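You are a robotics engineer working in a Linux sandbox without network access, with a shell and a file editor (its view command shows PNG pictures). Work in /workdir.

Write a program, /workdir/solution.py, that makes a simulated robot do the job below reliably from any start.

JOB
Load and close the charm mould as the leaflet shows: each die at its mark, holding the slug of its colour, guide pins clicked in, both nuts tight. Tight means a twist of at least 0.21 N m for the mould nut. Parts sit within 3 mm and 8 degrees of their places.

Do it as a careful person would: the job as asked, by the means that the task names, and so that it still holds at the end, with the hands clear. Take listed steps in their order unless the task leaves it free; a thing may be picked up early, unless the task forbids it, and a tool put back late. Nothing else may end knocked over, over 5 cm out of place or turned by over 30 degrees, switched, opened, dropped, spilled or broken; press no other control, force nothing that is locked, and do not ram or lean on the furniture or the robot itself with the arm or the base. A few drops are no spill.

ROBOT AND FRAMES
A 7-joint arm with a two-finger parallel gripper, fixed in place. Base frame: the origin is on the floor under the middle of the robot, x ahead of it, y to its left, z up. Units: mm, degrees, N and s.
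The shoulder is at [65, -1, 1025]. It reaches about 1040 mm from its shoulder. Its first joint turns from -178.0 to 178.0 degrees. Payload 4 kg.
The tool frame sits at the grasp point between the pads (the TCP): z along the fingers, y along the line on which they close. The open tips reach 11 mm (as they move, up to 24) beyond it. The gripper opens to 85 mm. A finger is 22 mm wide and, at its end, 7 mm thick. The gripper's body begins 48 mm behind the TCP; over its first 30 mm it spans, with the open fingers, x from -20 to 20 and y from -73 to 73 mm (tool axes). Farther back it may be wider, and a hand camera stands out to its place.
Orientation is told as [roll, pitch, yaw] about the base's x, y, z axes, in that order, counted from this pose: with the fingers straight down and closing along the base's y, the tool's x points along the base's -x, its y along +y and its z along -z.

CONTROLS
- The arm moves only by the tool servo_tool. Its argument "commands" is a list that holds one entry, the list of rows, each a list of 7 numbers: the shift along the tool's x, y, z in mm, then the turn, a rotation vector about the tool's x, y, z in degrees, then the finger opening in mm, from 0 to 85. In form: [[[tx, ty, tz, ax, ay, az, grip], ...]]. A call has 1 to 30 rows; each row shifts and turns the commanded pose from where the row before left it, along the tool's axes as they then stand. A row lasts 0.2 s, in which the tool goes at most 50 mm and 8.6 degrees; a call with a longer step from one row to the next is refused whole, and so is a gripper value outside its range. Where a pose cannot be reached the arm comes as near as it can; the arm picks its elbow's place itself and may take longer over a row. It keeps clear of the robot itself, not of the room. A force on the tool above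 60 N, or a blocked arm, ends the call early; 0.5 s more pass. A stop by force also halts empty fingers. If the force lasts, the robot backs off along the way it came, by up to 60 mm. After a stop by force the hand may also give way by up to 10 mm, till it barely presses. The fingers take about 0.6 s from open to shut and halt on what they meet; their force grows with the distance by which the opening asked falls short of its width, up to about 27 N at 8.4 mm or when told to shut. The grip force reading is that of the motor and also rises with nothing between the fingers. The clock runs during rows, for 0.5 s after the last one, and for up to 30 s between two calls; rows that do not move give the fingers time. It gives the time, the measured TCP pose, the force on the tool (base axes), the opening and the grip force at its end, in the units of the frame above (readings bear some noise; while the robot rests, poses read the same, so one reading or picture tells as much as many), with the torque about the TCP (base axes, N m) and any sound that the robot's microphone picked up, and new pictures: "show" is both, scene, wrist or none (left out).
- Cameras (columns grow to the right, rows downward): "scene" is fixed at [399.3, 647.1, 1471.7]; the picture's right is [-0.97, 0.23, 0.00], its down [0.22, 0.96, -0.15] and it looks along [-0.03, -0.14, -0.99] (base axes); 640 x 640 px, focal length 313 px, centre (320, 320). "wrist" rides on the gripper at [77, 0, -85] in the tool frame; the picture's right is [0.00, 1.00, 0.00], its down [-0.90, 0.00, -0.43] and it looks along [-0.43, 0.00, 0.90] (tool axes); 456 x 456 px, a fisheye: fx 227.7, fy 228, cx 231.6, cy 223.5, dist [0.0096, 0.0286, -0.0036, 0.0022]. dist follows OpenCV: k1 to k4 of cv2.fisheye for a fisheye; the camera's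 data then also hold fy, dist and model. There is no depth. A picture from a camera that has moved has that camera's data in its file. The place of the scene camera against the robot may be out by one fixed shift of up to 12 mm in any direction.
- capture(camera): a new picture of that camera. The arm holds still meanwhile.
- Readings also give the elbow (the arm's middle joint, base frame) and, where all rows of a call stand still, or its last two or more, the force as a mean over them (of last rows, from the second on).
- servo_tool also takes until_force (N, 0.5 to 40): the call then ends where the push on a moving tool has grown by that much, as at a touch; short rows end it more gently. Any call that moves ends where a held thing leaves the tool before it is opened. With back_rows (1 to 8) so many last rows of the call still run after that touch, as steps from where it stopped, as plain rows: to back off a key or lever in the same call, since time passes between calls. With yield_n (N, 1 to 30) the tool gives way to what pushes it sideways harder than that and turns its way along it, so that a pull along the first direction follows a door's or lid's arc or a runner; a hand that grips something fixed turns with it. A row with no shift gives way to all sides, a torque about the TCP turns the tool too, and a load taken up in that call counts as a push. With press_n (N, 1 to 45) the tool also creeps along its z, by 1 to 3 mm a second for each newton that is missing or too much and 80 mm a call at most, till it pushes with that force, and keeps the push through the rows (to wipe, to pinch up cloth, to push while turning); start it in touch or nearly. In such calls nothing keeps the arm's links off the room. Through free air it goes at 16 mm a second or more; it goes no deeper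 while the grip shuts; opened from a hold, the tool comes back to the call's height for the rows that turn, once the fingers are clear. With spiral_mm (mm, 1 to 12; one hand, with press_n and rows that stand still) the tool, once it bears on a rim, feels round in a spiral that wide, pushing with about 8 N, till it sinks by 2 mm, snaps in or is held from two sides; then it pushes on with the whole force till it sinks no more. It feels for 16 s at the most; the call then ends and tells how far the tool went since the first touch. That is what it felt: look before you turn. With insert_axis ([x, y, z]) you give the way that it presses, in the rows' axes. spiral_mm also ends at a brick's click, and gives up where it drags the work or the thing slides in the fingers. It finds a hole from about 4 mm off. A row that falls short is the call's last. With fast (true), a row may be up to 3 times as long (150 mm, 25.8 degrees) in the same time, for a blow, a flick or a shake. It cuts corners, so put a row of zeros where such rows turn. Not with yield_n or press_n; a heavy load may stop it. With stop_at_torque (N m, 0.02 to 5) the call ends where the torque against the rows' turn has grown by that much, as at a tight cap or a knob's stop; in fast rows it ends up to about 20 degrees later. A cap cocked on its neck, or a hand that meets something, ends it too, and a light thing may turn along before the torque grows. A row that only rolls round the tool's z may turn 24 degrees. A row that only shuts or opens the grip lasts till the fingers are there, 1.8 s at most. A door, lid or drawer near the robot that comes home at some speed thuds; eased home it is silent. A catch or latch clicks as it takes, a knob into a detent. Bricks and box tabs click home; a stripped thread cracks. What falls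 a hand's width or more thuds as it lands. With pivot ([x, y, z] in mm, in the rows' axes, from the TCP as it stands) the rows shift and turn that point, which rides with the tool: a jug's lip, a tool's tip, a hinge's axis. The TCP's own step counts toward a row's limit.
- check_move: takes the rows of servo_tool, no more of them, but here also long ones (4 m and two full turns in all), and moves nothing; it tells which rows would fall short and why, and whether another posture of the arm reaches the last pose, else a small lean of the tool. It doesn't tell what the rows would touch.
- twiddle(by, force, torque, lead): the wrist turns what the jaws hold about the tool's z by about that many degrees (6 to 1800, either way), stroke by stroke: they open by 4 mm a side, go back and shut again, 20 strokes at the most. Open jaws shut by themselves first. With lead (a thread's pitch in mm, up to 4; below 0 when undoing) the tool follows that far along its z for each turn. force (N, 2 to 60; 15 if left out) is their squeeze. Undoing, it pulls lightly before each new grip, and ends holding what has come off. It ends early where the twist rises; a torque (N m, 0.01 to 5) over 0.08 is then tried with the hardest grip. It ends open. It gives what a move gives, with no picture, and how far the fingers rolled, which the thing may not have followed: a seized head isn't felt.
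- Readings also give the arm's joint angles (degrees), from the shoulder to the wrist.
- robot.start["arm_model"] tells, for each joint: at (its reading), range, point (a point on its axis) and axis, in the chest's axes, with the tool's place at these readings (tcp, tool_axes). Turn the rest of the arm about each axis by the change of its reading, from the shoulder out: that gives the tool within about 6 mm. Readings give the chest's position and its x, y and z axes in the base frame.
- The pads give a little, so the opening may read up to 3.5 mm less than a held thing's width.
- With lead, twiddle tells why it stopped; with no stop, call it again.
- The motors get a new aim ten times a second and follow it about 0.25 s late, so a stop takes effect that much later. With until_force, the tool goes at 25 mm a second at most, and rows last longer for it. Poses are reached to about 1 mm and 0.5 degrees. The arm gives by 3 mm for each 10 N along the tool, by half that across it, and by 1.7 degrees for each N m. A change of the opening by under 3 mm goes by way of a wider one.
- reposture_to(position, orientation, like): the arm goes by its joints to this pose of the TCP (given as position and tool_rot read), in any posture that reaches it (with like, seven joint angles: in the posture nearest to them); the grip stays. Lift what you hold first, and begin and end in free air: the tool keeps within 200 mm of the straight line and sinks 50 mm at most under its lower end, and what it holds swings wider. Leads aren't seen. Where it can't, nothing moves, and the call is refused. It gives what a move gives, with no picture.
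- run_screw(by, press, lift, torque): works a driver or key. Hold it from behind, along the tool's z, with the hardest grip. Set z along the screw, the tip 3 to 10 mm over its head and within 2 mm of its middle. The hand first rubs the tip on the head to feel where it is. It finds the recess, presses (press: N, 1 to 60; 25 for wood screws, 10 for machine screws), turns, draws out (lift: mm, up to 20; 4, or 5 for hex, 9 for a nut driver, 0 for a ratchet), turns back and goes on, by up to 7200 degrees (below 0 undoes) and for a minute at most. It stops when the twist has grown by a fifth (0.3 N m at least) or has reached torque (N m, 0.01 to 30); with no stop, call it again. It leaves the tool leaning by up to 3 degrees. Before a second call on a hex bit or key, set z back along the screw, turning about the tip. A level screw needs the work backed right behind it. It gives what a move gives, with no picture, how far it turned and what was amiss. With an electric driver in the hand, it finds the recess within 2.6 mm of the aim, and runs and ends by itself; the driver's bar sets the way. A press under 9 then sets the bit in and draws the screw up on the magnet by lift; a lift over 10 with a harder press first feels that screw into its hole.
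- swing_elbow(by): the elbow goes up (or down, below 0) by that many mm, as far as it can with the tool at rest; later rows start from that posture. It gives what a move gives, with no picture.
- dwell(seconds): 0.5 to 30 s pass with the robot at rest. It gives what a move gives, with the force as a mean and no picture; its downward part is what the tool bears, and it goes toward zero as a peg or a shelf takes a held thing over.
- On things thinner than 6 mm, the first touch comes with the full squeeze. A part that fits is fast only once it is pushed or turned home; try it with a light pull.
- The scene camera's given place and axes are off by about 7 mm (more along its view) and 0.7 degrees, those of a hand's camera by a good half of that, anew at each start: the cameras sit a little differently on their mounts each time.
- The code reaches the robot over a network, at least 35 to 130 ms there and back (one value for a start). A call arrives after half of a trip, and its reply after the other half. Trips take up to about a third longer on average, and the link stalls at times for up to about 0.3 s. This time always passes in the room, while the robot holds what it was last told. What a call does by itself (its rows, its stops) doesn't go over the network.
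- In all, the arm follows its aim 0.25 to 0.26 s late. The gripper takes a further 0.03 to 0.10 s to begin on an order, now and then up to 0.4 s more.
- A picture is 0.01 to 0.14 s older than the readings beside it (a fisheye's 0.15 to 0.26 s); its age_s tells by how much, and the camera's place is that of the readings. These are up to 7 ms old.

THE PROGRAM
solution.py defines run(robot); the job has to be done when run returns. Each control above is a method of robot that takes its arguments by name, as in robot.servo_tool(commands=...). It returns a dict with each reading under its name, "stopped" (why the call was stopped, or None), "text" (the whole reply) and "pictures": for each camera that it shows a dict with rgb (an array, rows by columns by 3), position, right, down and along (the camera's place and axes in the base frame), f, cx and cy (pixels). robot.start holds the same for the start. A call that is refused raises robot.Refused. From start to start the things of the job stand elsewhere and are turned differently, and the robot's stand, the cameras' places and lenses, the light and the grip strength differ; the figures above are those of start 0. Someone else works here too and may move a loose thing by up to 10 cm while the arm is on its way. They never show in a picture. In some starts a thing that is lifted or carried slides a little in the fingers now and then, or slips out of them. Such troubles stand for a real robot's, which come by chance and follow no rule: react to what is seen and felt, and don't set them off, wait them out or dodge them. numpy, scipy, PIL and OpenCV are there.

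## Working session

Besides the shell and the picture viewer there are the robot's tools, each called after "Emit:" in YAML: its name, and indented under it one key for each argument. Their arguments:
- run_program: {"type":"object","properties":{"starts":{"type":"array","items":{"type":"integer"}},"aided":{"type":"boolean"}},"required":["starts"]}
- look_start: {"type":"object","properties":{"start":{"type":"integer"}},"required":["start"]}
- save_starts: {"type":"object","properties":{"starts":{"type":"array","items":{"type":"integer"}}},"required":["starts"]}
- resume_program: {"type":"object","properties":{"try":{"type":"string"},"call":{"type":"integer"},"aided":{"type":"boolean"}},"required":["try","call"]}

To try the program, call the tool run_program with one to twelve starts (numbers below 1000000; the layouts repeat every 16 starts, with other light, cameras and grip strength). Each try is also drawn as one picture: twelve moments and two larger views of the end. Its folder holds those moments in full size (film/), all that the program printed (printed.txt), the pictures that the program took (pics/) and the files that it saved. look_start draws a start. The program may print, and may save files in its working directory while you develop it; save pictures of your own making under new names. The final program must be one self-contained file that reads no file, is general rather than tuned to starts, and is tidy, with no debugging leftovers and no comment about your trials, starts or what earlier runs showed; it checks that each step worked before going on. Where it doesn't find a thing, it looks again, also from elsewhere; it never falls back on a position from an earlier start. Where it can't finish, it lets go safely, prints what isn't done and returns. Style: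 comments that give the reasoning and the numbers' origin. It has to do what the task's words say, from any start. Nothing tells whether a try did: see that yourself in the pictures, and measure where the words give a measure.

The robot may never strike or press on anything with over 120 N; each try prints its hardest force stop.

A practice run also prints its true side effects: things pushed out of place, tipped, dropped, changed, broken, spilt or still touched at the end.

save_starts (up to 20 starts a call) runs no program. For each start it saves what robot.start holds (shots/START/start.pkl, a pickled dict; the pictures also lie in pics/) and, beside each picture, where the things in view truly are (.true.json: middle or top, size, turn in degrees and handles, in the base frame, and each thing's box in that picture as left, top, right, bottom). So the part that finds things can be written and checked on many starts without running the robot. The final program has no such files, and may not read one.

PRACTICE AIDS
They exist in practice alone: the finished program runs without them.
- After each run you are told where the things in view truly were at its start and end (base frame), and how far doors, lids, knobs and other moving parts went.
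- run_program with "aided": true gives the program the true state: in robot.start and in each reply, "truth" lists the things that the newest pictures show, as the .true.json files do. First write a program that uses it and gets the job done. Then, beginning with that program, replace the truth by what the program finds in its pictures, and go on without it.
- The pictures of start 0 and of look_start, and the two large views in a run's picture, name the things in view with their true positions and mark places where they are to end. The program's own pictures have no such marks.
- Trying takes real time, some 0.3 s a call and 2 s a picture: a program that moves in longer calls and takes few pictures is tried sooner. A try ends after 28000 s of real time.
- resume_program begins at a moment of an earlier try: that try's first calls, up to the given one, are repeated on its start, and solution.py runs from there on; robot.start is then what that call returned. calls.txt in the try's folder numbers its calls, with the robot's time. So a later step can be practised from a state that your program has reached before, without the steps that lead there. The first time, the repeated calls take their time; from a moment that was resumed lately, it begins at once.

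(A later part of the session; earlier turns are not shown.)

```bash
cd /workdir/dev; cat src/a_basics.py src/b_arm.py src/c_shapes.py
```

```text
"""Loads and closes the charm mould.

The wrist camera is calibrated on the scene itself, every part is found by its colour and measured by
fitting its outline in several pictures, each grip is planned against a height map of what stands
around, and each placing is checked by touch and by a picture. Units: mm, degrees, N, N m.
"""
import collections
import contextlib
import functools
import itertools

import cv2
import numpy as np
from scipy import ndimage
from scipy.optimize import least_squares
from scipy.spatial.transform import Rotation

X, Y, UP = np.eye(3)
FINGERS_DOWN = np.diag([-1.0, 1.0, -1.0])


class Setback(Exception):
    """A step went wrong in a way that a fresh look and another try may cure."""


def turn(axis, degrees):
    """Rotation matrices about an axis; degrees may be an array."""
    vectors = np.multiply.outer(np.asarray(degrees, float), np.asarray(axis, float))
    return Rotation.from_rotvec(vectors.reshape(-1, 3), degrees=True).as_matrix().reshape(*vectors.shape, 3)


def rotvec(matrix):
    return Rotation.from_matrix(matrix).as_rotvec(degrees=True)


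def norm(v):
    return np.linalg.norm(v, axis=-1)


def unit(v):
    return v / (norm(v)[..., None] + 1e-12)


def dot(a, b):
    return np.sum(a * b, axis=-1)


def wrap(degrees):
    return (degrees + 180.0) % 360.0 - 180.0


def angle(a, b):
    return np.degrees(np.arccos(np.clip(dot(unit(a), unit(b)), -1.0, 1.0)))


def angle_about(axis, a, b):
    return np.degrees(np.arctan2(dot(np.cross(a, b), axis), dot(a, b)))


def heading(v):
    return np.degrees(np.arctan2(v[..., 1], v[..., 0]))


def swing(a, b):
    """The smallest turn that takes direction a to direction b."""
    return turn(unit(np.cross(a, b)), angle(a, b))


def ramp(value, zero, one):
    return np.clip((value - zero) / (one - zero), 0.0, 1.0)


def hand_axes(yaw, lean=0.0):
    """Fingers down, leaning about their closing line; a positive lean lifts the camera."""
    return turn(UP, yaw) @ turn(Y, lean) @ FINGERS_DOWN


class Pose:
    """A place and three axes (the columns of R). Called on points, it carries them out of its frame."""

    def __init__(self, p, R=np.eye(3)):
        self.p, self.R = np.array(p, float), np.array(R, float)

    def __call__(self, points):
        return np.asarray(points, float) @ self.R.T + self.p

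    def __matmul__(self, other):
        return Pose(self(other.p), self.R @ other.R)

    def __add__(self, shift):
        return Pose(self.p + shift, self.R)

    @property
    def inverse(self):
        return Pose(-self.p @ self.R, self.R.T)

    def turned(self, rotation, about):
        return Pose(about + rotation @ (self.p - about), rotation @ self.R)


# ---------------------------------------------------------------------------------------------- arm

def tool_pose(reply):
    return Pose(reply["position"], Rotation.from_euler("xyz", reply["tool_rot"], degrees=True).as_matrix() @ FINGERS_DOWN)


class Arm:
    """Absolute moves on top of servo_tool's relative rows."""

    def __init__(self, robot):
        self.robot = robot
        self.reply = robot.start
        self.opening, self.heard = 85.0, ""
        self.aim = self.pose
        model = robot.start["arm_model"]
        joints = np.array(model["point"], float)
        self.shoulder = np.array([*joints[0, :2], joints[1, 2]]) + robot.start["chest position"]
        self.upper = norm(joints[3] - joints[1])
        self.fore = norm(joints[5] - joints[3])
        self.hand = norm(np.array(model["tcp"]) - joints[5])

    @property
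    def pose(self):
        return tool_pose(self.reply)

    @property
    def width(self):
        return self.reply["grip_width"]

    def bearing(self, p):
        return heading(p - self.shoulder)

    def posture(self, p, R):
        """Joint angles for tool poses with the elbow straight up, and the reach left over."""
        tool = R[..., 2]
        wrist = p - self.hand * tool - self.shoulder
        span = np.clip(norm(wrist), abs(self.upper - self.fore) + 1e-3, self.upper + self.fore - 1e-3)
        at_shoulder = np.arccos((self.upper ** 2 + span ** 2 - self.fore ** 2) / (2 * self.upper * span))
        at_elbow = np.arccos((span ** 2 - self.upper ** 2 - self.fore ** 2) / (2 * self.upper * self.fore))
        lift = np.radians(angle(wrist, UP)) - at_shoulder
        out = unit(wrist * [1, 1, 0])
        fore = np.sin(lift + at_elbow)[..., None] * out + np.cos(lift + at_elbow)[..., None] * UP
        hinge = unit(np.cross(fore, tool))
        joints = [heading(wrist), np.degrees(lift), 0 * lift, np.degrees(at_elbow),
                  angle_about(-fore, np.cross(UP, out), hinge), angle(fore, tool),
                  angle_about(-tool, hinge, -R[..., 1])]
        return np.stack(joints, -1), self.upper + self.fore - norm(wrist)

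    def strain(self, p, R):
        """0 for an easy pose, growing toward the joints' limits, infinite beyond them."""
        joints, spare = self.posture(p, R)
        q = np.abs(joints)
        near = np.stack([ramp(spare, 45, 8), ramp(q[..., 3], 125, 140), ramp(q[..., 4], 50, 100),
                         ramp(q[..., 5], 30, 12), ramp(q[..., 5], 100, 113), ramp(q[..., 6], 100, 155)])
        return np.where(near.max(0) < 1, (near ** 2).sum(0), np.inf)

    def unwound_yaw(self, pose):
        """The hand's yaw, counted so that it never jumps across the last joint's gap."""
        yaw = heading(swing(pose.R[:, 2], -UP) @ pose.R[:, 1]) - 90
        middle = self.bearing(pose.p) - 180
        return middle + wrap(yaw - middle)

    def path(self, start, end, step=48.0, degrees=8.2):
        """Poses along the straight line, spaced within a row's limits of 50 mm and 8.6 degrees."""
        yaw0, yaw1 = self.unwound_yaw(start), self.unwound_yaw(end)
        tilt0, tilt1 = (rotvec(swing(-UP, pose.R[:, 2])) for pose in (start, end))
        for count in itertools.count(max(int(np.ceil(norm(end.p - start.p) / step)), int(abs(yaw1 - yaw0) / 2 / degrees), 1)):
            share = np.linspace(0, 1, count + 1)
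            axes = Rotation.from_rotvec(tilt0 + share[:, None] * (tilt1 - tilt0), degrees=True).as_matrix() \
                @ hand_axes(yaw0 + share * (yaw1 - yaw0))
            if norm(rotvec(axes[1:] @ axes[:-1].transpose(0, 2, 1))).max() <= degrees:
                return [Pose(start.p + s * (end.p - start.p), R) for s, R in zip(share[1:], axes[1:])]

    def follow(self, poses, still=0, opening=None, **options):
        """Goes through the poses and then rests for some rows, in which the fingers go to the opening."""
        poses = [self.aim, *poses]
        steps = [a.inverse @ b for a, b in zip(poses, poses[1:])]
        rows = [[*step.p, *rotvec(step.R), self.opening] for step in steps]
        if opening is not None:
            self.opening = float(np.clip(opening, 0, 85))
        rows += [[0] * 6 + [self.opening]] * still
        show = options.pop("show", "none")
        for k in range(0, len(rows), 30):
            self.reply = self.robot.servo_tool(commands=[[[float(v) for v in row] for row in rows[k:k + 30]]],
                                               show=show if k + 30 >= len(rows) else "none", **options)
            self.heard += self.reply.get("heard", "")
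            if self.reply["stopped"] or any("out of reach" in key for key in self.reply):
                self.aim = self.pose
                if "row's line" in str(self.reply["stopped"]):
                    # Touches are made on straight moves, and leave the commanded pose on that line.
                    way = unit(poses[-1].p - poses[0].p)
                    self.aim = poses[0] + way * dot(self.pose.p - poses[0].p, way)
                return False
        # Sticking joints cost up to 3 mm and a load 0.3 mm a newton; a larger miss means that the count is off.
        lost = norm(self.pose.p - poses[-1].p) > 5 + 0.3 * norm(self.reply["contact_force"])
        self.aim = self.pose if lost else poses[-1]
        return True

    def move(self, pose, step=48.0, **options):
        return self.follow(self.path(self.aim, pose, step), **options)

    def shift(self, by, step=48.0, **options):
        return self.move(self.aim + by, step, **options)

    def grip(self, opening):
        self.follow([], still=1, opening=opening)

    def settle(self, goal):
        """Goes to the pose. The joints stick and slip by about 0.7 mm, so only a larger miss is worth mending."""
        went = self.move(goal, step=20, still=1)
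        off = goal.p - self.pose.p
        return went and (norm(off[:2]) < 0.8 or self.shift(0.7 * off, still=1))

    def press(self, newtons, down, poses=(), **options):
        """Pushes along the direction with a steady force, at rest or through the poses. A hard push takes longer to build."""
        self.follow(poses, still=max(newtons // 2, 3), press_n=newtons, insert_axis=(down @ self.aim.R).tolist(), **options)
        self.aim = self.pose

    def twist(self, point):
        """The torque that resists a clockwise turn about the upright through the point."""
        return self.reply["ft_torque"][2] + np.cross(self.pose.p - point, self.reply["contact_force"])[2] / 1000

    def square_elbow(self):
        """Turning the hand lets the elbow creep sideways, toward the post on the robot's stand."""
        if not -40 < self.reply["joint angles"][2] < 22:
            with contextlib.suppress(self.robot.Refused):
                self.reply = self.robot.reposture_to(position=self.reply["position"], orientation=self.reply["tool_rot"],
                                                     like=self.posture(self.pose.p, self.pose.R)[0].tolist())
                self.aim = self.pose


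# ------------------------------------------------------------------------------------------- shapes

class Solid:
    """A box, or an upright cylinder if it is given two sizes (diameter, height)."""

    def __init__(self, size, at=(0, 0, 0), colour=None, outlined=True, bevel=0.0):
        self.round = len(size) == 2
        self.half = np.array([size[0], size[-2], size[-1]]) / 2
        self.at, self.colour, self.outlined = np.array(at, float), colour, outlined
        rim = ring(2, 0, count=24)[:-1, :2] if self.round else square(2, 2, 0)[:-1, :2]
        corners = np.array([[x, y, z] for z in (-1, 1) for x, y in rim])
        self.corners = self.at + np.vstack([corners * (self.half - bevel * cut) for cut in (X + Y, UP)])

    def distance(self, points):
        """Negative inside."""
        q = np.abs(points - self.at)
        if self.round:
            return np.maximum(np.hypot(q[..., 0], q[..., 1]) - self.half[0], q[..., 2] - self.half[2])
        return (q - self.half).max(-1)

    def skin(self, step):
        ticks = [np.linspace(-h, h, int(np.ceil(2 * h / step)) + 1) for h in self.half]
        points = np.stack(np.meshgrid(*ticks), -1).reshape(-1, 3) + self.at
        depth = -self.distance(points)
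        return points[(depth > -0.3) & (depth < 0.7 * step)]


def ring(diameter, z, x=0.0, y=0.0, count=16):
    a = np.linspace(0, 2 * np.pi, count + 1)
    return np.c_[x + diameter / 2 * np.cos(a), y + diameter / 2 * np.sin(a), z + 0 * a]


def square(length, width, z, x=0.0):
    return np.array([[x + i * length / 2, j * width / 2, z] for i, j in ((1, 1), (-1, 1), (-1, -1), (1, -1), (1, 1))])


def along(line, step):
    """Evenly spaced points on a polyline, and its direction at each."""
    pieces = np.diff(line, axis=0)
    run = np.r_[0, np.cumsum(norm(pieces))]
    count = max(int(run[-1] / step), 8)
    at = (np.arange(count) + 0.5) * run[-1] / count
    k = np.searchsorted(run, at) - 1
    return line[k] + unit(pieces[k]) * (at - run[k])[:, None], unit(pieces[k])


class Kind:
    """A sort of thing: its solids, the rims drawn on its faces, and how it is gripped.

    width is what the jaws close on, top the upper end of that piece, and bite how far the fingertips
    may reach down it without meeting what the thing stands on or is set into. seat is its height over
    the base's top face when it is home, and depth how far it sinks from the first touch to there.
    sure is the score of a good fit, and askew the tilt that a fit of a level thing may show.
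    """

    def __init__(self, name, solids, rims=(), width=0.0, top=0.0, bite=0.0, seat=0.0, depth=0.0, step=3.0, sure=0.65, askew=9.0):
        self.name, self.solids, self.rims, self.step, self.sure, self.askew = name, solids, rims, step, sure, askew
        self.width, self.top, self.bite, self.seat, self.depth = width, top, bite, seat, depth
        self.round = solids[0].round
        self.corners = np.vstack([solid.corners for solid in solids])
        self.radius = norm(self.corners).max()
        self.skin = np.vstack([solid.skin(1.0 if self.radius < 50 else 1.4) for solid in solids])


# Sizes measured on the kit with the calibrated wrist camera and the jaws. The base's frame lies in its
# top face with the marks toward -y; the plate's in the middle of its slab.
POCKETS = (-72.0, -24.0, 24.0, 72.0)
MARK_Y = -32.5
PIN_HOLES = ((-108.0, 20.0), (108.0, -20.0))
STUDS = ((-112.0, -17.0), (112.0, 17.0))
SOCKETS = ((145.0, 70.0), (145.0, 15.0))
RAILS = np.array([-45.0, 58.5, 14.5])   # on the board, midway between the tops of the two rails that bear the plate
BASE_HEIGHT, STUD_TOP = 25.4, 58.0
COLOURS = ("red", "yellow", "blue", "green")

BASE = Kind("base", [Solid((260, 96, BASE_HEIGHT), (0, 0, -BASE_HEIGHT / 2), outlined=False)]
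            + [Solid((8, STUD_TOP), (x, y, STUD_TOP / 2)) for x, y in STUDS],
            [square(260, 96, 0)] + [square(33.4, 33.4, 0, x) for x in POCKETS]
            + [ring(10.5, 0, x, y) for x, y in PIN_HOLES], step=5.0)
BOARD = Kind("board", [Solid((370, 200, 9), colour="wood")]
             + [Solid((21, 16), (x, y, 12.5), outlined=False) for x, y in SOCKETS]
             + [Solid((10, 70, 10), RAILS + X * x - UP * 5, outlined=False) for x in (-65, 65)], step=8.0)
LEAFLET = Kind("leaflet", [Solid((420, 4, 270))], step=12.0)
DIE = Kind("die", [Solid((31.6, 31.6, 23), colour="own", bevel=0.4)], [ring(22.6, 11.5)], width=32, top=11.5, bite=10.5,
           seat=1.6, depth=10.0)
SLUG = Kind("slug", [Solid((20.5, 15), colour="own", bevel=1.4)], width=20.6, top=7.5, bite=8.5, seat=15.6, depth=5.0, step=2.0)
PIN = Kind("pin", [Solid((10, 56), bevel=1.2)], [ring(7.6, 28), ring(7.6, -28)], width=10, top=28, bite=20, seat=18.6, depth=10.0,
           sure=0.5, askew=5.0)
PLATE = Kind("plate", [Solid((256, 68, 8), outlined=False), Solid((68, 18, 22), (0, 0, 15), colour="dark")],
             [square(256, 68, 4)] + [ring(11.4, 4, x, y) for x, y in PIN_HOLES]
             + [ring(9.5, 4, x, y) for x, y in STUDS], width=18, top=26, bite=19, seat=27.1, depth=35.0,
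             step=5.0, sure=0.55, askew=2.5)
COLLAR = Kind("collar", [Solid((19, 10), colour="dark", bevel=0.8)], width=19.6, top=5, bite=8.5, seat=36.1, depth=27.0, step=2.0)
NUT = Kind("nut", [Solid((27.4, 11), colour="brass", bevel=1.8)], [ring(7.6, 5.5), ring(7.6, -5.5)], width=27.4, top=5.5,
           bite=9.5, seat=54.1, depth=9.5, step=2.5)


class Thing:
    def __init__(self, kind, pose, colour=None):
        self.kind, self.pose, self.colour = kind, pose, colour
        self.score = 0.0
        self.seat = None   # its pose in the base's frame, once it is home

    def copy(self):
        return Thing(self.kind, self.pose, self.colour)

    def __str__(self):
        return f"{self.colour} {self.kind.name}" if self.colour else self.kind.name

    def distance(self, points):
        local = self.pose.inverse(points)
        return np.min([solid.distance(local) for solid in self.kind.solids], axis=0)


def fingertip(opening):
    """How far the tips reach past the TCP: they swing on 57 mm links, 11 mm when open and 24 at most."""
    return np.sqrt(57.15 ** 2 - (opening / 2 - 5.8) ** 2) - 33.0


def hand_pieces(opening):
    """The hand as convex pieces in the tool frame. Each runs between two rectangles (x0, x1, y0, y1, z)."""
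    inner, tip = opening / 2, fingertip(opening)
    pieces = [[(-20, 20, -inner - 31, inner + 31, -48), (-38, 38, -inner - 31, inner + 31, -80)],
              [(-58, 44, -44, 44, -85), (-58, 44, -44, 44, -145)],      # coupling and cable box
              [(-42, 42, -42, 42, -145), (-42, 42, -42, 42, -310)],     # wrist
              [(40, 88, -48, 48, -130), (40, 88, -48, 48, -170)],       # the arm's own camera housing
              [(60, 100, -22, 22, -80), (60, 104, -22, 22, -120)]]      # the wrist camera
    for side in (-1, 1):
        knuckle = (-14, 14, side * inner, side * (inner + 31), tip - 47)
        pieces += [[(-11, 11, side * inner, side * (inner + 7), tip), knuckle],
                   [knuckle, (-20, 20, 0, side * (inner + 31), -48)]]
    return [np.array([[[[x, y, z] for y in (y0, y1)] for x in (x0, x1)] for x0, x1, y0, y1, z in piece], float)
            for piece in pieces]
```

```bash
cd /workdir/dev; cat src/f_plan.py; cat src/g_bench.py
```

```text
# ----------------------------------------------------------------------------------------- planning

CRUISE = 60.0     # the empty hand travels at least this far over the table
CARRY = 40.0      # a load goes just over a die on the board, so that it neither bounces nor rolls far if it falls
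NUT_ROOM = 10.0   # opened by this much, the fingers pass midway between a nut and the guide pin beside it


class Relief:
    """The heights of all that stands on the table, on a 1 mm grid, widened by a few sideways gaps.

    A hand that clears it at a pose also clears it on the way straight down to that pose.
    """

    GAPS = (1, 2, 4, 7, 12)
    COSTS = np.array([np.inf, 8.0, 2.5, 0.6, 0.15, 0.0])

    def __init__(self, things, table):
        self.table = table
        corners = np.vstack([thing.pose(thing.kind.corners)[:, :2] for thing in things])
        self.corner, self.size = corners.min(0) - 20, np.ptp(corners, axis=0).astype(int) + 40
        heights = np.full(self.size, table, np.float32)
        for thing in things:
            skin = thing.pose(thing.kind.skin)
            np.maximum.at(heights, self._cells(skin), skin[:, 2].astype(np.float32))
        self.levels = []
        for more in np.diff(np.r_[0, self.GAPS]):
            heights = cv2.dilate(heights, cv2.getStructuringElement(cv2.MORPH_ELLIPSE, (2 * more + 1, 2 * more + 1)))
            self.levels.append(heights)

    def _cells(self, points):
        cells = np.clip(points[..., :2] - self.corner + 0.5, 0, self.size - 1).astype(int)
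        return cells[..., 0], cells[..., 1]

    def headroom(self, points, level):
        return (points[..., 2] - self.levels[level][self._cells(points)]).min(-1)

    def crowding(self, points):
        """A cost that grows as the gap round the points shrinks, infinite where they would touch."""
        cells, level = self._cells(points), 0
        while level < len(self.GAPS) and (points[:, 2] - self.levels[level][cells]).min() > 0.4:
            level += 1
        return self.COSTS[level]

    def rise(self, points, height=CRUISE):
        """How far the points must go up (below 0: may come down) to be moved about freely."""
        return max(self.table + height - points[:, 2].min(), 14 - self.headroom(points, -1))


@functools.cache
def hand_points(*openings):
    """Points on the hand's surface at these openings: close on the fingers, wider and 4 mm out elsewhere."""
    points = []
    for k, piece in enumerate(hand_pieces(max(openings)) + hand_pieces(min(openings))[-4::2]):
        finger = piece[..., 2].max() > 0
        piece = piece + (0 if finger else 4) * np.sign(piece - piece.mean((0, 1, 2)))
        edges = [norm(np.diff(piece, axis=axis)).max() for axis in range(3)]
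        ticks = [np.linspace(0, 1, int(edge / (2.5 if finger else 7)) + 2) for edge in edges]
        grid = np.einsum("ai,bj,ck,ijkx->abcx", *[np.c_[1 - t, t] for t in ticks], piece, optimize=True)
        shell = np.ones(grid.shape[:3], bool)
        shell[1:-1, 1:-1, 1:-1] = False
        points.append(grid[shell])
    return np.vstack(points)


def pose_cost(arm, relief, pose, points, lift=70):
    """What speaks against a tool pose: strain on the arm, there and on the way in, a slant, and crowding."""
    slant = angle(pose.R[:, 2], -UP)
    if slant > 85:
        return np.inf
    cost = arm.strain(pose.p, pose.R) + (slant / 40) ** 2
    if np.isfinite(cost):
        cost += relief.crowding(pose(points))
    if np.isfinite(cost):
        cost += arm.strain(pose.p + UP * lift, pose.R)
    return float(cost)


def staleness(pose, tried):
    """Tool axes that were tried in vain cost more, so that another try is also another way."""
    return sum(2 * ramp(norm(rotvec(pose.R.T @ R)), 40, 0) for R in tried)


def alike(kind, pose, flips=False):
    """The poses in which a thing of this kind fills the same space."""
    step = 15 if kind.round else 90 if kind is DIE else 180
    sides = (0, 180) if flips and kind.round else (0,)
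    return [pose @ Pose((0, 0, 0), turn(X, side) @ turn(UP, yaw)) for side in sides for yaw in range(0, 360, step)]


def lies(thing):
    return abs(thing.pose.R[2, 2]) < 0.6


def resting(kind, spot, R):
    """The pose with these axes in which a thing has its lowest point at the spot's height."""
    return Pose(spot - UP * (kind.corners @ R[2]).min(), R)


def grips(kind, leans, bites=(1.0, 0.75)):
    """Tool poses in a thing's frame that close along its y, each with a cost for how little the pads cover."""
    tip = fingertip(kind.width)
    half = 4.0 if kind.round else 10.0
    strip = np.stack(np.meshgrid(np.linspace(-half, half, 9), 0, kind.top - np.linspace(0, kind.bite, 12)), -1).reshape(-1, 3)
    for lean in leans:
        R = hand_axes(0, lean)
        side = 1 if lean <= 0 else -1
        low_corner = R @ [11 * side, 0, tip]
        # Leaning, the pad's low corner has to come nearer to the thing's axis for the pad to cover that.
        places = {11} if lean == 0 else {5, 8} if abs(lean) < 40 else {-1, 2, 3.4, 5, 8, 12}
        for aside, bite in itertools.product(places, bites):
            grip = Pose([-aside * side, 0, kind.top - bite * kind.bite] - low_corner, R)
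            local = grip.inverse(strip)
            cover = np.mean((np.abs(local[:, 0]) <= 11.01) & (local[:, 2] <= tip + 0.01))
            if cover > 0.18:
                yield grip, 4 * (1 - cover) ** 2 + (1 - cover)


def plan_move(arm, relief, thing, seats, tried):
    """The cheapest way, if there is one, to take the thing to one of the seats: (its pose, grip, seat)."""
    kind = thing.kind
    poses = alike(kind, thing.pose, flips=True)
    taking, leaving = hand_points(kind.width, kind.width + 11), hand_points(kind.width, kind.width + 7)
    present = arm.unwound_yaw(arm.aim)
    # A lying part is stood up by a hand that leans one way to take it and the other way to set it.
    slight, steep = (0, 12, -12, 22, -22, 33, -33), (45, -45, 57, -57, 68, -68, 77, -77)
    for leans in (steep, slight) if lies(thing) else (slight, steep):
        best = (np.inf, None)
        for grip, weakness in grips(kind, leans):
            picks, places = [pose @ grip for pose in poses], [seat @ grip for seat in seats]
            pick_costs = np.array([pose_cost(arm, relief, pose, taking) + staleness(pose, tried) for pose in picks])
            if weakness + pick_costs.min() >= best[0]:
                continue
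            place_costs = np.array([pose_cost(arm, relief, pose, leaving) for pose in places])
            pick_yaws, place_yaws = (np.array([arm.unwound_yaw(pose) for pose in side]) for side in (picks, places))
            costs = (weakness + (pick_costs + np.abs(pick_yaws - present) / 500)[:, None] + place_costs
                     + np.abs(pick_yaws[:, None] - place_yaws) / 400)
            i, j = np.unravel_index(costs.argmin(), costs.shape)
            if costs[i, j] < best[0]:
                best = (costs[i, j], (poses[i], grip, seats[j]))
        if best[1]:
            break
    return best[1]


def plan_shift(arm, relief, thing, spots, tried):
    """A way, if there is one, to move an awkward part to one of the roomy spots: (grip, its width, the tool's pose over the spot).

    Any two opposite sides will do. The part keeps its stance, but a die that is upside down is rolled onto its side.
    """
    kind = thing.kind
    roll = kind is DIE and thing.pose.R[2, 2] < -0.6
    picks = [(np.inf,)]
    for pose, (axis, width) in itertools.product(alike(kind, thing.pose), ((1, kind.width), (2, 2 * kind.top))):
        if abs(pose.R[2, axis]) < 0.14 and kind is not PLATE:
            # On the round side of a lying part the tips must pass its middle. A pin may be taken by a free end,
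            # while its ends themselves slip from the pads easily.
            barrel = kind.round and axis == 1 and lies(thing)
            span = kind.top + 2 if barrel else 9
            leans, depths = (45, -45) if roll else (0, 15, -15, 32, -32), (3.5, 2.5) if barrel else (4, 2, 0, -3)
            for yaw, lean, share, depth in itertools.product((-90, 90), leans, np.linspace(-1, 1, 9), depths):
                R = hand_axes(heading(pose.R[:, axis]) + yaw, lean)
                pick = Pose(pose.p + R @ [share * span, 0, depth - fingertip(width)], R)
                cost = pose_cost(arm, relief, pick, hand_points(width, width + 8)) + staleness(pick, tried)
                picks.append((cost + 1.7 * share ** 2 - depth / 5 + 4 * (width > 50), pick, width, lean))
    if np.isinf(min(pick[0] for pick in picks)):
        return None
    _, pick, width, lean = min(picks, key=lambda pick: pick[0])
    grip, best = thing.pose.inverse @ pick, (np.inf, None)
    for spot, yaw in itertools.product(spots, range(0, 360, 30)):
        R = hand_axes(yaw, -lean if roll else lean) @ grip.R.T
        place = resting(kind, spot, R) @ grip
        # A lying part is next taken by a hand that leans toward its top, which is easiest toward the robot.
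        cost = pose_cost(arm, relief, place, hand_points(width, width + 7)) - R[:2, 2] @ unit(arm.shoulder - spot)[:2]
        best = min(best, (cost, place), key=lambda option: option[0])
    return best[1] and (grip, width, best[1])


def plan_strokes(arm, relief, places):
    """The grip and the yaws, clockwise, that turn a nut at these places best.

    The nut grips like an octagon, so strokes of whole eighths of a turn keep the pads on its flats.
    On its stud it stands over the narrower collar, so the tips may reach below it.
    """
    points = hand_points(NUT.width, NUT.width + NUT_ROOM)
    yaws = arm.bearing(places[0]) - 180 + np.arange(150, -151, -7.5)
    best = (0.0, None)
    for grip, weakness in grips(NUT, (0, 12, -12, 22, -22, 30, -30, 37, -37, 44, -44), bites=(1.0, 0.75, 1.3)):
        # An upright hand turns by its last joint alone, which is faster and keeps it better centred.
        ease = (2.0 if grip.R[2, 2] < -0.999 else -grip.R[2, 2]) / (1 + weakness)
        if ease * 30 ** 0.7 <= best[0]:
            continue
        costs = np.array([max(pose_cost(arm, relief, Pose(p, turn(UP, yaw)) @ grip, points, lift=15) for p in places)
                          for yaw in yaws])
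        for steps in range(6, 31, 6):
            for first in range(len(yaws) - steps):
                span = slice(first, first + steps + 1)
                merit = ease * steps ** 0.7 / (1 + 0.2 * costs[span].mean())
                if costs[span].max() < 4.5 and merit > best[0]:
                    best = (merit, (grip, yaws[span]))
    if not best[1]:
        raise Setback("there is no room to turn the nut")
    return best[1]


def plan_route(arm, relief, points, goal, hub, loaded):
    """Poses that carry the points of hand and load to above the goal, as low as is safe.

    The hand turns on the way, or else at one end or over the hub, whichever keeps it lowest.
    """
    start, best = arm.aim, (np.inf, None)
    hub = np.array([*hub[:2], max(start.p[2], goal.p[2])])
    for stops in ([], [Pose(start.p, goal.R)], [Pose(goal.p, start.R)], [Pose(hub, start.R), Pose(hub, goal.R)]):
        ends = [start, *stops, goal]
        poses = [start] + [pose for a, b in zip(ends, ends[1:]) for pose in arm.path(a, b, step=18, degrees=4)]
        rises = ndimage.maximum_filter1d([relief.rise(pose(points), CARRY if loaded else CRUISE) for pose in poses], 5)
        # A load comes down where it may, by up to 12 mm from one pose to the next.
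        count = np.arange(len(poses))
        rises = np.maximum(rises, -12 * loaded * np.minimum(count, count[::-1]))
        poses = [pose + UP * rise for pose, rise in zip(poses, rises)]
        strain = arm.strain(np.array([pose.p for pose in poses]), np.array([pose.R for pose in poses]))
        cost = len(poses) + max(pose.p[2] for pose in poses) / 2 + 10 * min(strain.max(), 4) + 60 * np.isinf(strain).sum()
        best = min(best, (cost, poses[:-1:2] + poses[-1:]), key=lambda option: option[0])
    return best[1]


# -------------------------------------------------------------------------------------------- bench

# First views, all with the fingertips above the leaflet: the TCP's bearing and distance from the shoulder, the
# hand's yaw from that bearing, its lean, and a further tilt outward. Varied yaws and leans are what calibrates
# the camera; the first three lie close together so that the leaflet's print can be matched between them.
OVERVIEW = ((88, 560, -50, 0, 30), (83, 560, -45, 0, 30), (78, 560, -40, 0, 30), (45, 520, -45, -20, 0),
            (55, 560, -120, 0, 0), (50, 580, -190, 22, 0), (25, 500, -260, 0, 0))
OVERVIEW_HEIGHT = 1095.0
LENS = np.array([77.0, 0.0, -85.0])
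KIT = {(PLATE, None): 1, **{(kind, colour): 1 for kind in (DIE, SLUG) for colour in COLOURS},
       (NUT, None): 2, (COLLAR, None): 2, (PIN, None): 2}


class Bench:
    """What is known of the table, and the moves that look at it and get about over it."""

    def __init__(self, robot):
        self.arm = Arm(robot)
        picture = robot.start["pictures"]["wrist"]
        axes = np.array([picture[key] for key in ("right", "down", "along")]).T
        self.mount = Pose((np.array(picture["position"]) - robot.start["position"]) @ axes)
        self.aside = self.table = self.base = self.board = self.leaflet = None
        self.parts, self.first_views, self.first_parts = [], [], []
        self.spot = None      # where the work is, and so where to look first if it goes wrong
        self.let_downs = []   # places where a part was thought to be and could not be taken
        self.held = self.held_width = self.in_hand = None

    def things(self, without=None):
        """All that stands on the table; what is home moves with the base."""
        for part in self.parts:
            if part.seat:
                part.pose = self.base.pose @ part.seat
        return [thing for thing in (self.base, self.board, self.leaflet, *self.parts)
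                if thing and thing is not without and thing is not self.held]

    def relief(self, without=None):
        return Relief(self.things(without), self.table)

    def grips(self, width):
        """Whether the jaws stand at this width; the pads give by up to 3.5 mm, on a pin by less."""
        return -min(3.5, 0.2 * width) < self.arm.width - width < 2.5

    def check(self, went=True):
        if self.held:
            if not self.grips(self.held_width):
                self.spot = (self.spot + self.arm.pose.p) / 2
                raise Setback(f"the {self.held} slipped out")
            self.spot = self.arm.pose(self.in_hand.p)
        if not went:
            raise Setback(f"the arm was stopped: {self.arm.reply['stopped'] or 'out of reach'}")

    def look(self, poses=()):
        """Goes through the poses and takes a picture, after a rest: it may be 0.26 s old, and the arm as late."""
        self.check(self.arm.follow(poses, still=2, show="wrist"))
        view = View(self.arm.reply, self.mount)
        if self.held:
            self.held.pose = view.tool @ self.in_hand
        return view

    def travel(self, goal, opening=None):
        """Goes up and across to the goal, or to as near above it as is roomy, and looks from there."""
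        arm = self.arm
        points = hand_points(round(arm.width), round(opening or arm.width))[::3]
        if self.held:
            points = np.vstack([points, self.in_hand(self.held.kind.skin[::5])])
        route = plan_route(arm, self.relief(), points, goal, self.board.pose.p, bool(self.held))
        if route[0].p[2] > arm.aim.p[2] + 3:
            self.check(arm.move(route[0], step=25))
        arm.square_elbow()
        if opening is not None:
            arm.opening = opening
        return self.look([pose for a, b in zip([arm.aim] + route[1:], route[1:]) for pose in arm.path(a, b)])

    def view_of(self, target, offset, yaw=None):
        """Looks at the target from about the offset, with the hand beside the line of sight; a list of one view or none."""
        arm, relief, points = self.arm, self.relief(), hand_points(6)[::3]
        yaw = arm.unwound_yaw(arm.aim) if yaw is None else arm.bearing(target) + yaw
        best = (np.inf, None)
        for way, lean, inward in itertools.product(range(0, 360, 20), (-25, 0, 25), (0, 80)):
            R = hand_axes(way, lean)
            eye = offset + inward * unit((arm.shoulder - target) * [1, 1, 0])
            pose = Pose(target + eye - R @ LENS, R)
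            rise = max(relief.rise(pose(points)), 0)
            pose += UP * rise
            # The fingers hide the picture from 30 degrees off the tool's axis on; it is sharpest at 25.
            cost = (arm.strain(pose.p, R) + (angle(-eye, R @ [-0.1, 0, 1]) / 25) ** 2 + rise / 20 + inward / 20
                    + abs(arm.unwound_yaw(pose) - yaw) / 80)
            best = min(best, (cost, pose), key=lambda option: option[0])
        return [self.travel(best[1], opening=6)] if best[1] else []

    def views_round(self, target, height, ways):
        """Views from the sides, counted from the target's bearing, 25 degrees off the vertical."""
        target = np.array([*target[:2], min(target[2], self.table + 50)])
        return [view for way in ways for view in self.view_of(target, height * (UP + 0.45 * turn(UP, self.arm.bearing(target) + way) @ X))]

    def overview(self, stations):
        arm, views = self.arm, []
        arm.opening = 6.0
        for bearing, distance, yaw, lean, tilt in stations:
            bearing += self.aside
            p = arm.shoulder + distance * turn(UP, bearing) @ X
            R = turn(turn(UP, bearing + 20) @ -Y, tilt) @ hand_axes(bearing + yaw, lean)
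            arm.square_elbow()
            arm.move(Pose([*p[:2], OVERVIEW_HEIGHT], R), still=2, show="wrist")
            if arm.reply["pictures"]:
                views.append(View(arm.reply, self.mount))
        return views

    def close_views(self):
        """Views from about 210 mm up, round the board and over the base."""
        board = self.board.pose
        outward = board.R[:, 1] * np.sign(board.R[:, 1] @ (board.p - self.arm.shoulder))
        left = np.cross(UP, outward)
        sights = [(board.p + left * aside + outward * (across / 3 - 20), UP * 215 + outward * across * 0.8, yaw)
                  for aside, across, yaw in ((-140, -70, -260), (-130, 50, -190), (0, -80, -120), (20, 50, -180),
                                             (150, -80, -260), (170, 40, -150))]
        near, far = sorted(self.base.pose([(-70, 0, 0), (70, 0, 0)]), key=lambda end: norm(end - board.p))
        return [view for sight in sights + [(near, UP * 200, -100), (far, UP * 200, -190)] for view in self.view_of(*sight)]

    def survey(self, aside):
        """The first look at everything, from stations that lie so many degrees aside."""
        self.aside = aside
        self.arm.shift(UP * max(OVERVIEW_HEIGHT - self.arm.aim.p[2], 1))
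        wide = self.overview(OVERVIEW)
        self.mount, cloud = calibrate(wide, self.mount)
        heights = cloud[:, 2]
        self.table = np.percentile(heights[np.abs(heights - np.median(heights)) < 45], 20)
        volume = Volume(wide, self.arm.shoulder[:2] - 150, self.arm.shoulder[:2] + 880, self.table + np.arange(6, 40, 4))
        self.base = find_base(volume)
        self.table = self.base.pose.p[2] - BASE_HEIGHT
        self.board = find_board(volume, self.table)
        self.leaflet = find_leaflet(cloud, self.table, wide, self.base.pose.p)
        close = self.close_views()
        views = wide + close
        self.mount, _ = calibrate(views, self.mount)
        fit(self.base, views, tilt=(0.3, 0.3, 3), reaches=(4, 3, 2))
        self.table = self.base.pose.p[2] - BASE_HEIGHT
        self.board.pose.p[2] = self.table + 4.5
        fit(self.board, views, shift=(9, 9, 0.1), tilt=(0.05, 0.05, 3))
        orient_board(self.board, views)
        self.parts, self.spot = [], self.board.pose.p
        self.search(self.volume(views[3:]))
        if sum(part.score > part.kind.sure for part in self.parts) < sum(KIT.values()):
            self.take_stock(0)
        self.first_views, self.first_parts = views, [part.copy() for part in self.parts if part.score > part.kind.sure]

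    def volume(self, views):
        middles = np.array([self.base.pose.p[:2], self.board.pose.p[:2]])
        return Volume(views, middles.min(0) - 330, middles.max(0) + 330, self.table + np.arange(2, 75, 7))

    def changes(self, thing, views):
        """How unlike the first views the thing's place looks in those taken from the same stations since."""
        skin = thing.pose(thing.kind.skin[::len(thing.kind.skin) // 60])
        changes = []
        for pair in itertools.product(self.first_views, views):
            if norm(pair[0].camera.p - pair[1].camera.p) < 12:
                seen = np.all([view.sample("clear", view.project(skin)) > 0.99 for view in pair], axis=0)
                then, now = (np.sqrt(np.abs(view.sample("rgb", view.project(skin)))) for view in pair)
                if seen.mean() > 0.7:
                    changes.append(norm(now - then)[seen].mean())
        return changes

    def remoteness(self, p):
        return min(self.base.distance(p), self.board.distance(p))

    def free_to_visit(self, p):
        """Farther out stand tall things that are not in the height map."""
        return self.remoteness(p) < 160 and not (self.leaflet and self.leaflet.distance(p) < 90)

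    def doubt(self, thing, views):
        """Look-alikes lie far from the base and the board, are printed on the leaflet, or lay there already
        while the real parts were elsewhere."""
        p = thing.pose.p
        doubt = 0.2 * ramp(self.remoteness(p), 70, 220) + 0.05 * sum(norm(p - place) < 12 for place in self.let_downs)
        if self.leaflet:
            doubt += 0.3 * ramp(self.leaflet.distance(p), 12, 6)
        known = [part for part in self.first_parts if str(part) == str(thing) and norm(part.pose.p - p) > 10]
        if len(known) == KIT[thing.kind, thing.colour]:
            # Grain and blur alone make a change of about 0.04, steel on steel 0.11, any other part 0.2 and more.
            doubt += np.interp(np.median(self.changes(thing, views) or 0.08), (0.06, 0.1, 0.2), (0.3, 0, -0.1))
        return doubt

    def search(self, volume):
        """Finds the parts of the kit that are not accounted for, and returns the finds that need a better look."""
        def lacking(kind, colour=None):
            return KIT[kind, colour] - sum(part.kind is kind and part.colour == colour for part in self.parts)

        doubt = functools.partial(self.doubt, views=volume.views)
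        places = socket_places(self.board) + [self.base.pose((x, y, PIN.seat + 5)) for x, y in PIN_HOLES]
        pins = standing_pins([p for p in places if all(part.distance(p) > 0 for part in self.parts)], volume.views, self.things())
        finds = [pin for pin in pins[:lacking(PIN)] if pin.score > LIKELY]
        self.parts += finds
        for kind, colour in KIT:
            if lacking(kind, colour):
                found = find_parts(volume, kind, colour, self.things(), self.relief(), lacking(kind, colour), doubt)
                self.parts += [part for part in found if part.score > LIKELY]
                finds += found
        return [part for part in finds if part.score < part.kind.sure + 0.1]

    def take_stock(self, attempt):
        """Looks at the spot and the whole bench, at each attempt from other sides, and finds again whatever has moved."""
        ways = 70 * attempt + np.array([-100, 100, 180])
        views = self.views_round(self.spot, 150, ways) + self.close_views()
        volume = self.volume(views)
        if not self.follow_base(views):
            self.find_base_again(volume)
        if fit(self.board, views, self.things(), shift=(9, 9, 0.1), tilt=(0.05, 0.05, 3)) < 0.25:
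            way, self.board = self.board.pose.R[:, 0], find_board(volume, self.table)
            self.board.pose = max(alike(BOARD, self.board.pose), key=lambda pose: pose.R[:, 0] @ way)
        for part in [part for part in self.parts if not part.seat]:
            fit(part, nearest(views, part.pose.p), self.things(), shift=(3, 3, 3), tilt=(5, 5, 5), reaches=(4, 3, 2))
            # A pin's outline fits nearly as well anywhere along its axis, so it is always sought anew.
            if part.score < part.kind.sure or part.kind is PIN:
                self.parts.remove(part)
            else:
                rest(part, views, self.things(), self.table)
        # What is missing or fits poorly is sought again, with views from farther out and from close by.
        poor, spots = self.search(volume), [self.spot]
        for wider in (True, False):
            unseen = [p for p in (part.pose.p for part in poor) if norm((spots - p)[:, :2]).min() > 40 and self.free_to_visit(p)]
            wider &= bool(poor) or len(self.parts) < sum(KIT.values())
            if wider:
                middle = self.board.pose.p
                self.travel(Pose([*middle[:2], OVERVIEW_HEIGHT], hand_axes(self.arm.bearing(middle) - 120)))
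                views += self.overview(OVERVIEW[2:])
            for place in unseen[:2]:
                spots.append(place)
                views += self.views_round(place, 150, ways)
            if wider or unseen:
                self.parts = [part for part in self.parts if part not in poor]
                poor = self.search(self.volume(views))
        self.let_downs += [part.pose.p for part in poor if part not in self.parts]

    def follow_base(self, views):
        """Measures the base near where it was: it is loose, and every touch may shift it a little."""
        before, hiding = self.base.pose, self.things(self.base) + [self.held] * bool(self.held)
        if fit(self.base, nearest(views, before.p), hiding, shift=(3, 3, 0.1), tilt=(0.05, 0.05, 1), reaches=(4, 2, 2)) > 0.6:
            return True
        starts = [before @ Pose((x, y, 0), turn(UP, yaw)) for x in (-6, 0, 6) for y in (-6, 0, 6) for yaw in (-2, 0, 2)]
        found = best_fit(BASE, None, starts, views, hiding, shift=(5, 5, 0.1), tilt=(0.05, 0.05, 2))
        self.base.pose = found.pose if found.score > 0.45 else before
        return found.score > 0.45

    def find_base_again(self, volume):
        """By its marks, or by the plate's handle once the plate covers them."""
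        before = self.base.pose
        if any(part.kind is PLATE and part.seat for part in self.parts):
            guesses = [Pose(blob.cells.mean(0), turn(UP, blob.lengthwise)) for blob in volume.blobs("dark", PLATE.width, 0.05)
                       if blob.p[2] > before.p[2] + PLATE.seat + 4 and norm(blob.p - before.p) < 170][:5]
        else:
            guesses = [find_base(volume).pose]
        for guess in guesses:
            pose = max(alike(BASE, guess), key=lambda pose: pose.R[:, 0] @ before.R[:, 0])
            self.base.pose = Pose([*pose.p[:2], before.p[2]], pose.R)
            if self.follow_base(volume.views):
                return
        self.base.pose = before
        raise Setback("the mould is not to be seen")
```

```bash
cd /workdir/dev; cat hook3.py; cat w24.py; ls /workdir | head -50
```

```text
FAULTS = {9: {('die', 2): 0.9}, 0: {('slug', 2): 0.9, ('pin', 2): 0.6}, 1: {('collar', 1): 0.9}, 2: {('nut', 2): 0.85}, 5: {('pin', 1): 0.85}, 8: {('die', 3): 0.4, ('collar', 2): 0.6}}
def _after(job):
    arm = job.arm
    for stud in STUDS:
        nut = job.nut_at(stud)
        if not nut: continue
        job.reach_nut(nut); grip, yaws = job.strokes[nut]; c = job.base.pose(nut.seat.p)
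        hold = lambda a: Pose(c, turn(UP, yaws.mean() - a)) @ grip
        arm.move(hold(0) + UP * 14, still=1); arm.move(hold(0), until_force=6); arm.grip(0); o = []
        for a in (2, 4, 6, 8, 10, 12, 14, 16):
            arm.follow([hold(a)], still=1); o.append(round(arm.twist(c), 2))
            if o[-1] > 0.3: break
        say('PROBE', ' '.join(map(str, o)), 'w', arm.width); print('probe', ' '.join(map(str, o)))
        arm.grip(38); arm.shift(UP * 30)
import re,glob,sys,numpy as np
for f in sorted(glob.glob('/workdir/runs/01[3-9]_*/dbg.txt')):
    L=open(f).read().split('\n'); cur=None; out=[]
    for l in L:
        if l.startswith('> screw'): cur=dict(t=[],fz=[],w=[],deg=l.split()[3],yaw=[],fl=[])
        m=re.match(r"\s+\[(\d+)\] \S+ servo [23]\s+\[.*?\] \[(.*?)\] F \[(.*?)\] T \[(.*?)\] w (\S+)",l)
        if m and cur is not None and float(m[5])<30 and float(m[5])>22:
            F=list(map(float,m[3].split(','))); cur['t'].append(float(m[4].split(',')[2])); cur['fz'].append(F[2]); cur['fl'].append(np.hypot(*F[:2])); cur['w'].append(float(m[5])); cur['call']=m[1]
        if l.startswith('< screw') and cur:
            if cur['t']: out.append(cur)
            cur=None
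        m=re.match(r"\s+base \S+ \[(.*?)\]",l)
        if out and 'mv' not in out[-1] and (m or 'base is not' in l) and (cur is None or not cur['t']):
            out[-1]['mv']=np.linalg.norm(np.array(m[1].split(),float)[:2]) if m else 99
    for c in out:
        if c.get('mv',0)>1.6 or 'all' in sys.argv: print(f.split('/')[3],c['call'],f"moved {c.get('mv',-1):.1f} fz {np.mean(c['fz']):.1f} fl {np.mean(c['fl']):.1f}",' '.join(f'{t*100:.0f}' for t in c['t']),'| w',c['w'][0],c['w'][-1])
    print('   ',f.split('/')[3],len(out),'strokes')
__pycache__
dev
pics
runs
shots
solution.py
start0
util_show.py
util_show2.py
```

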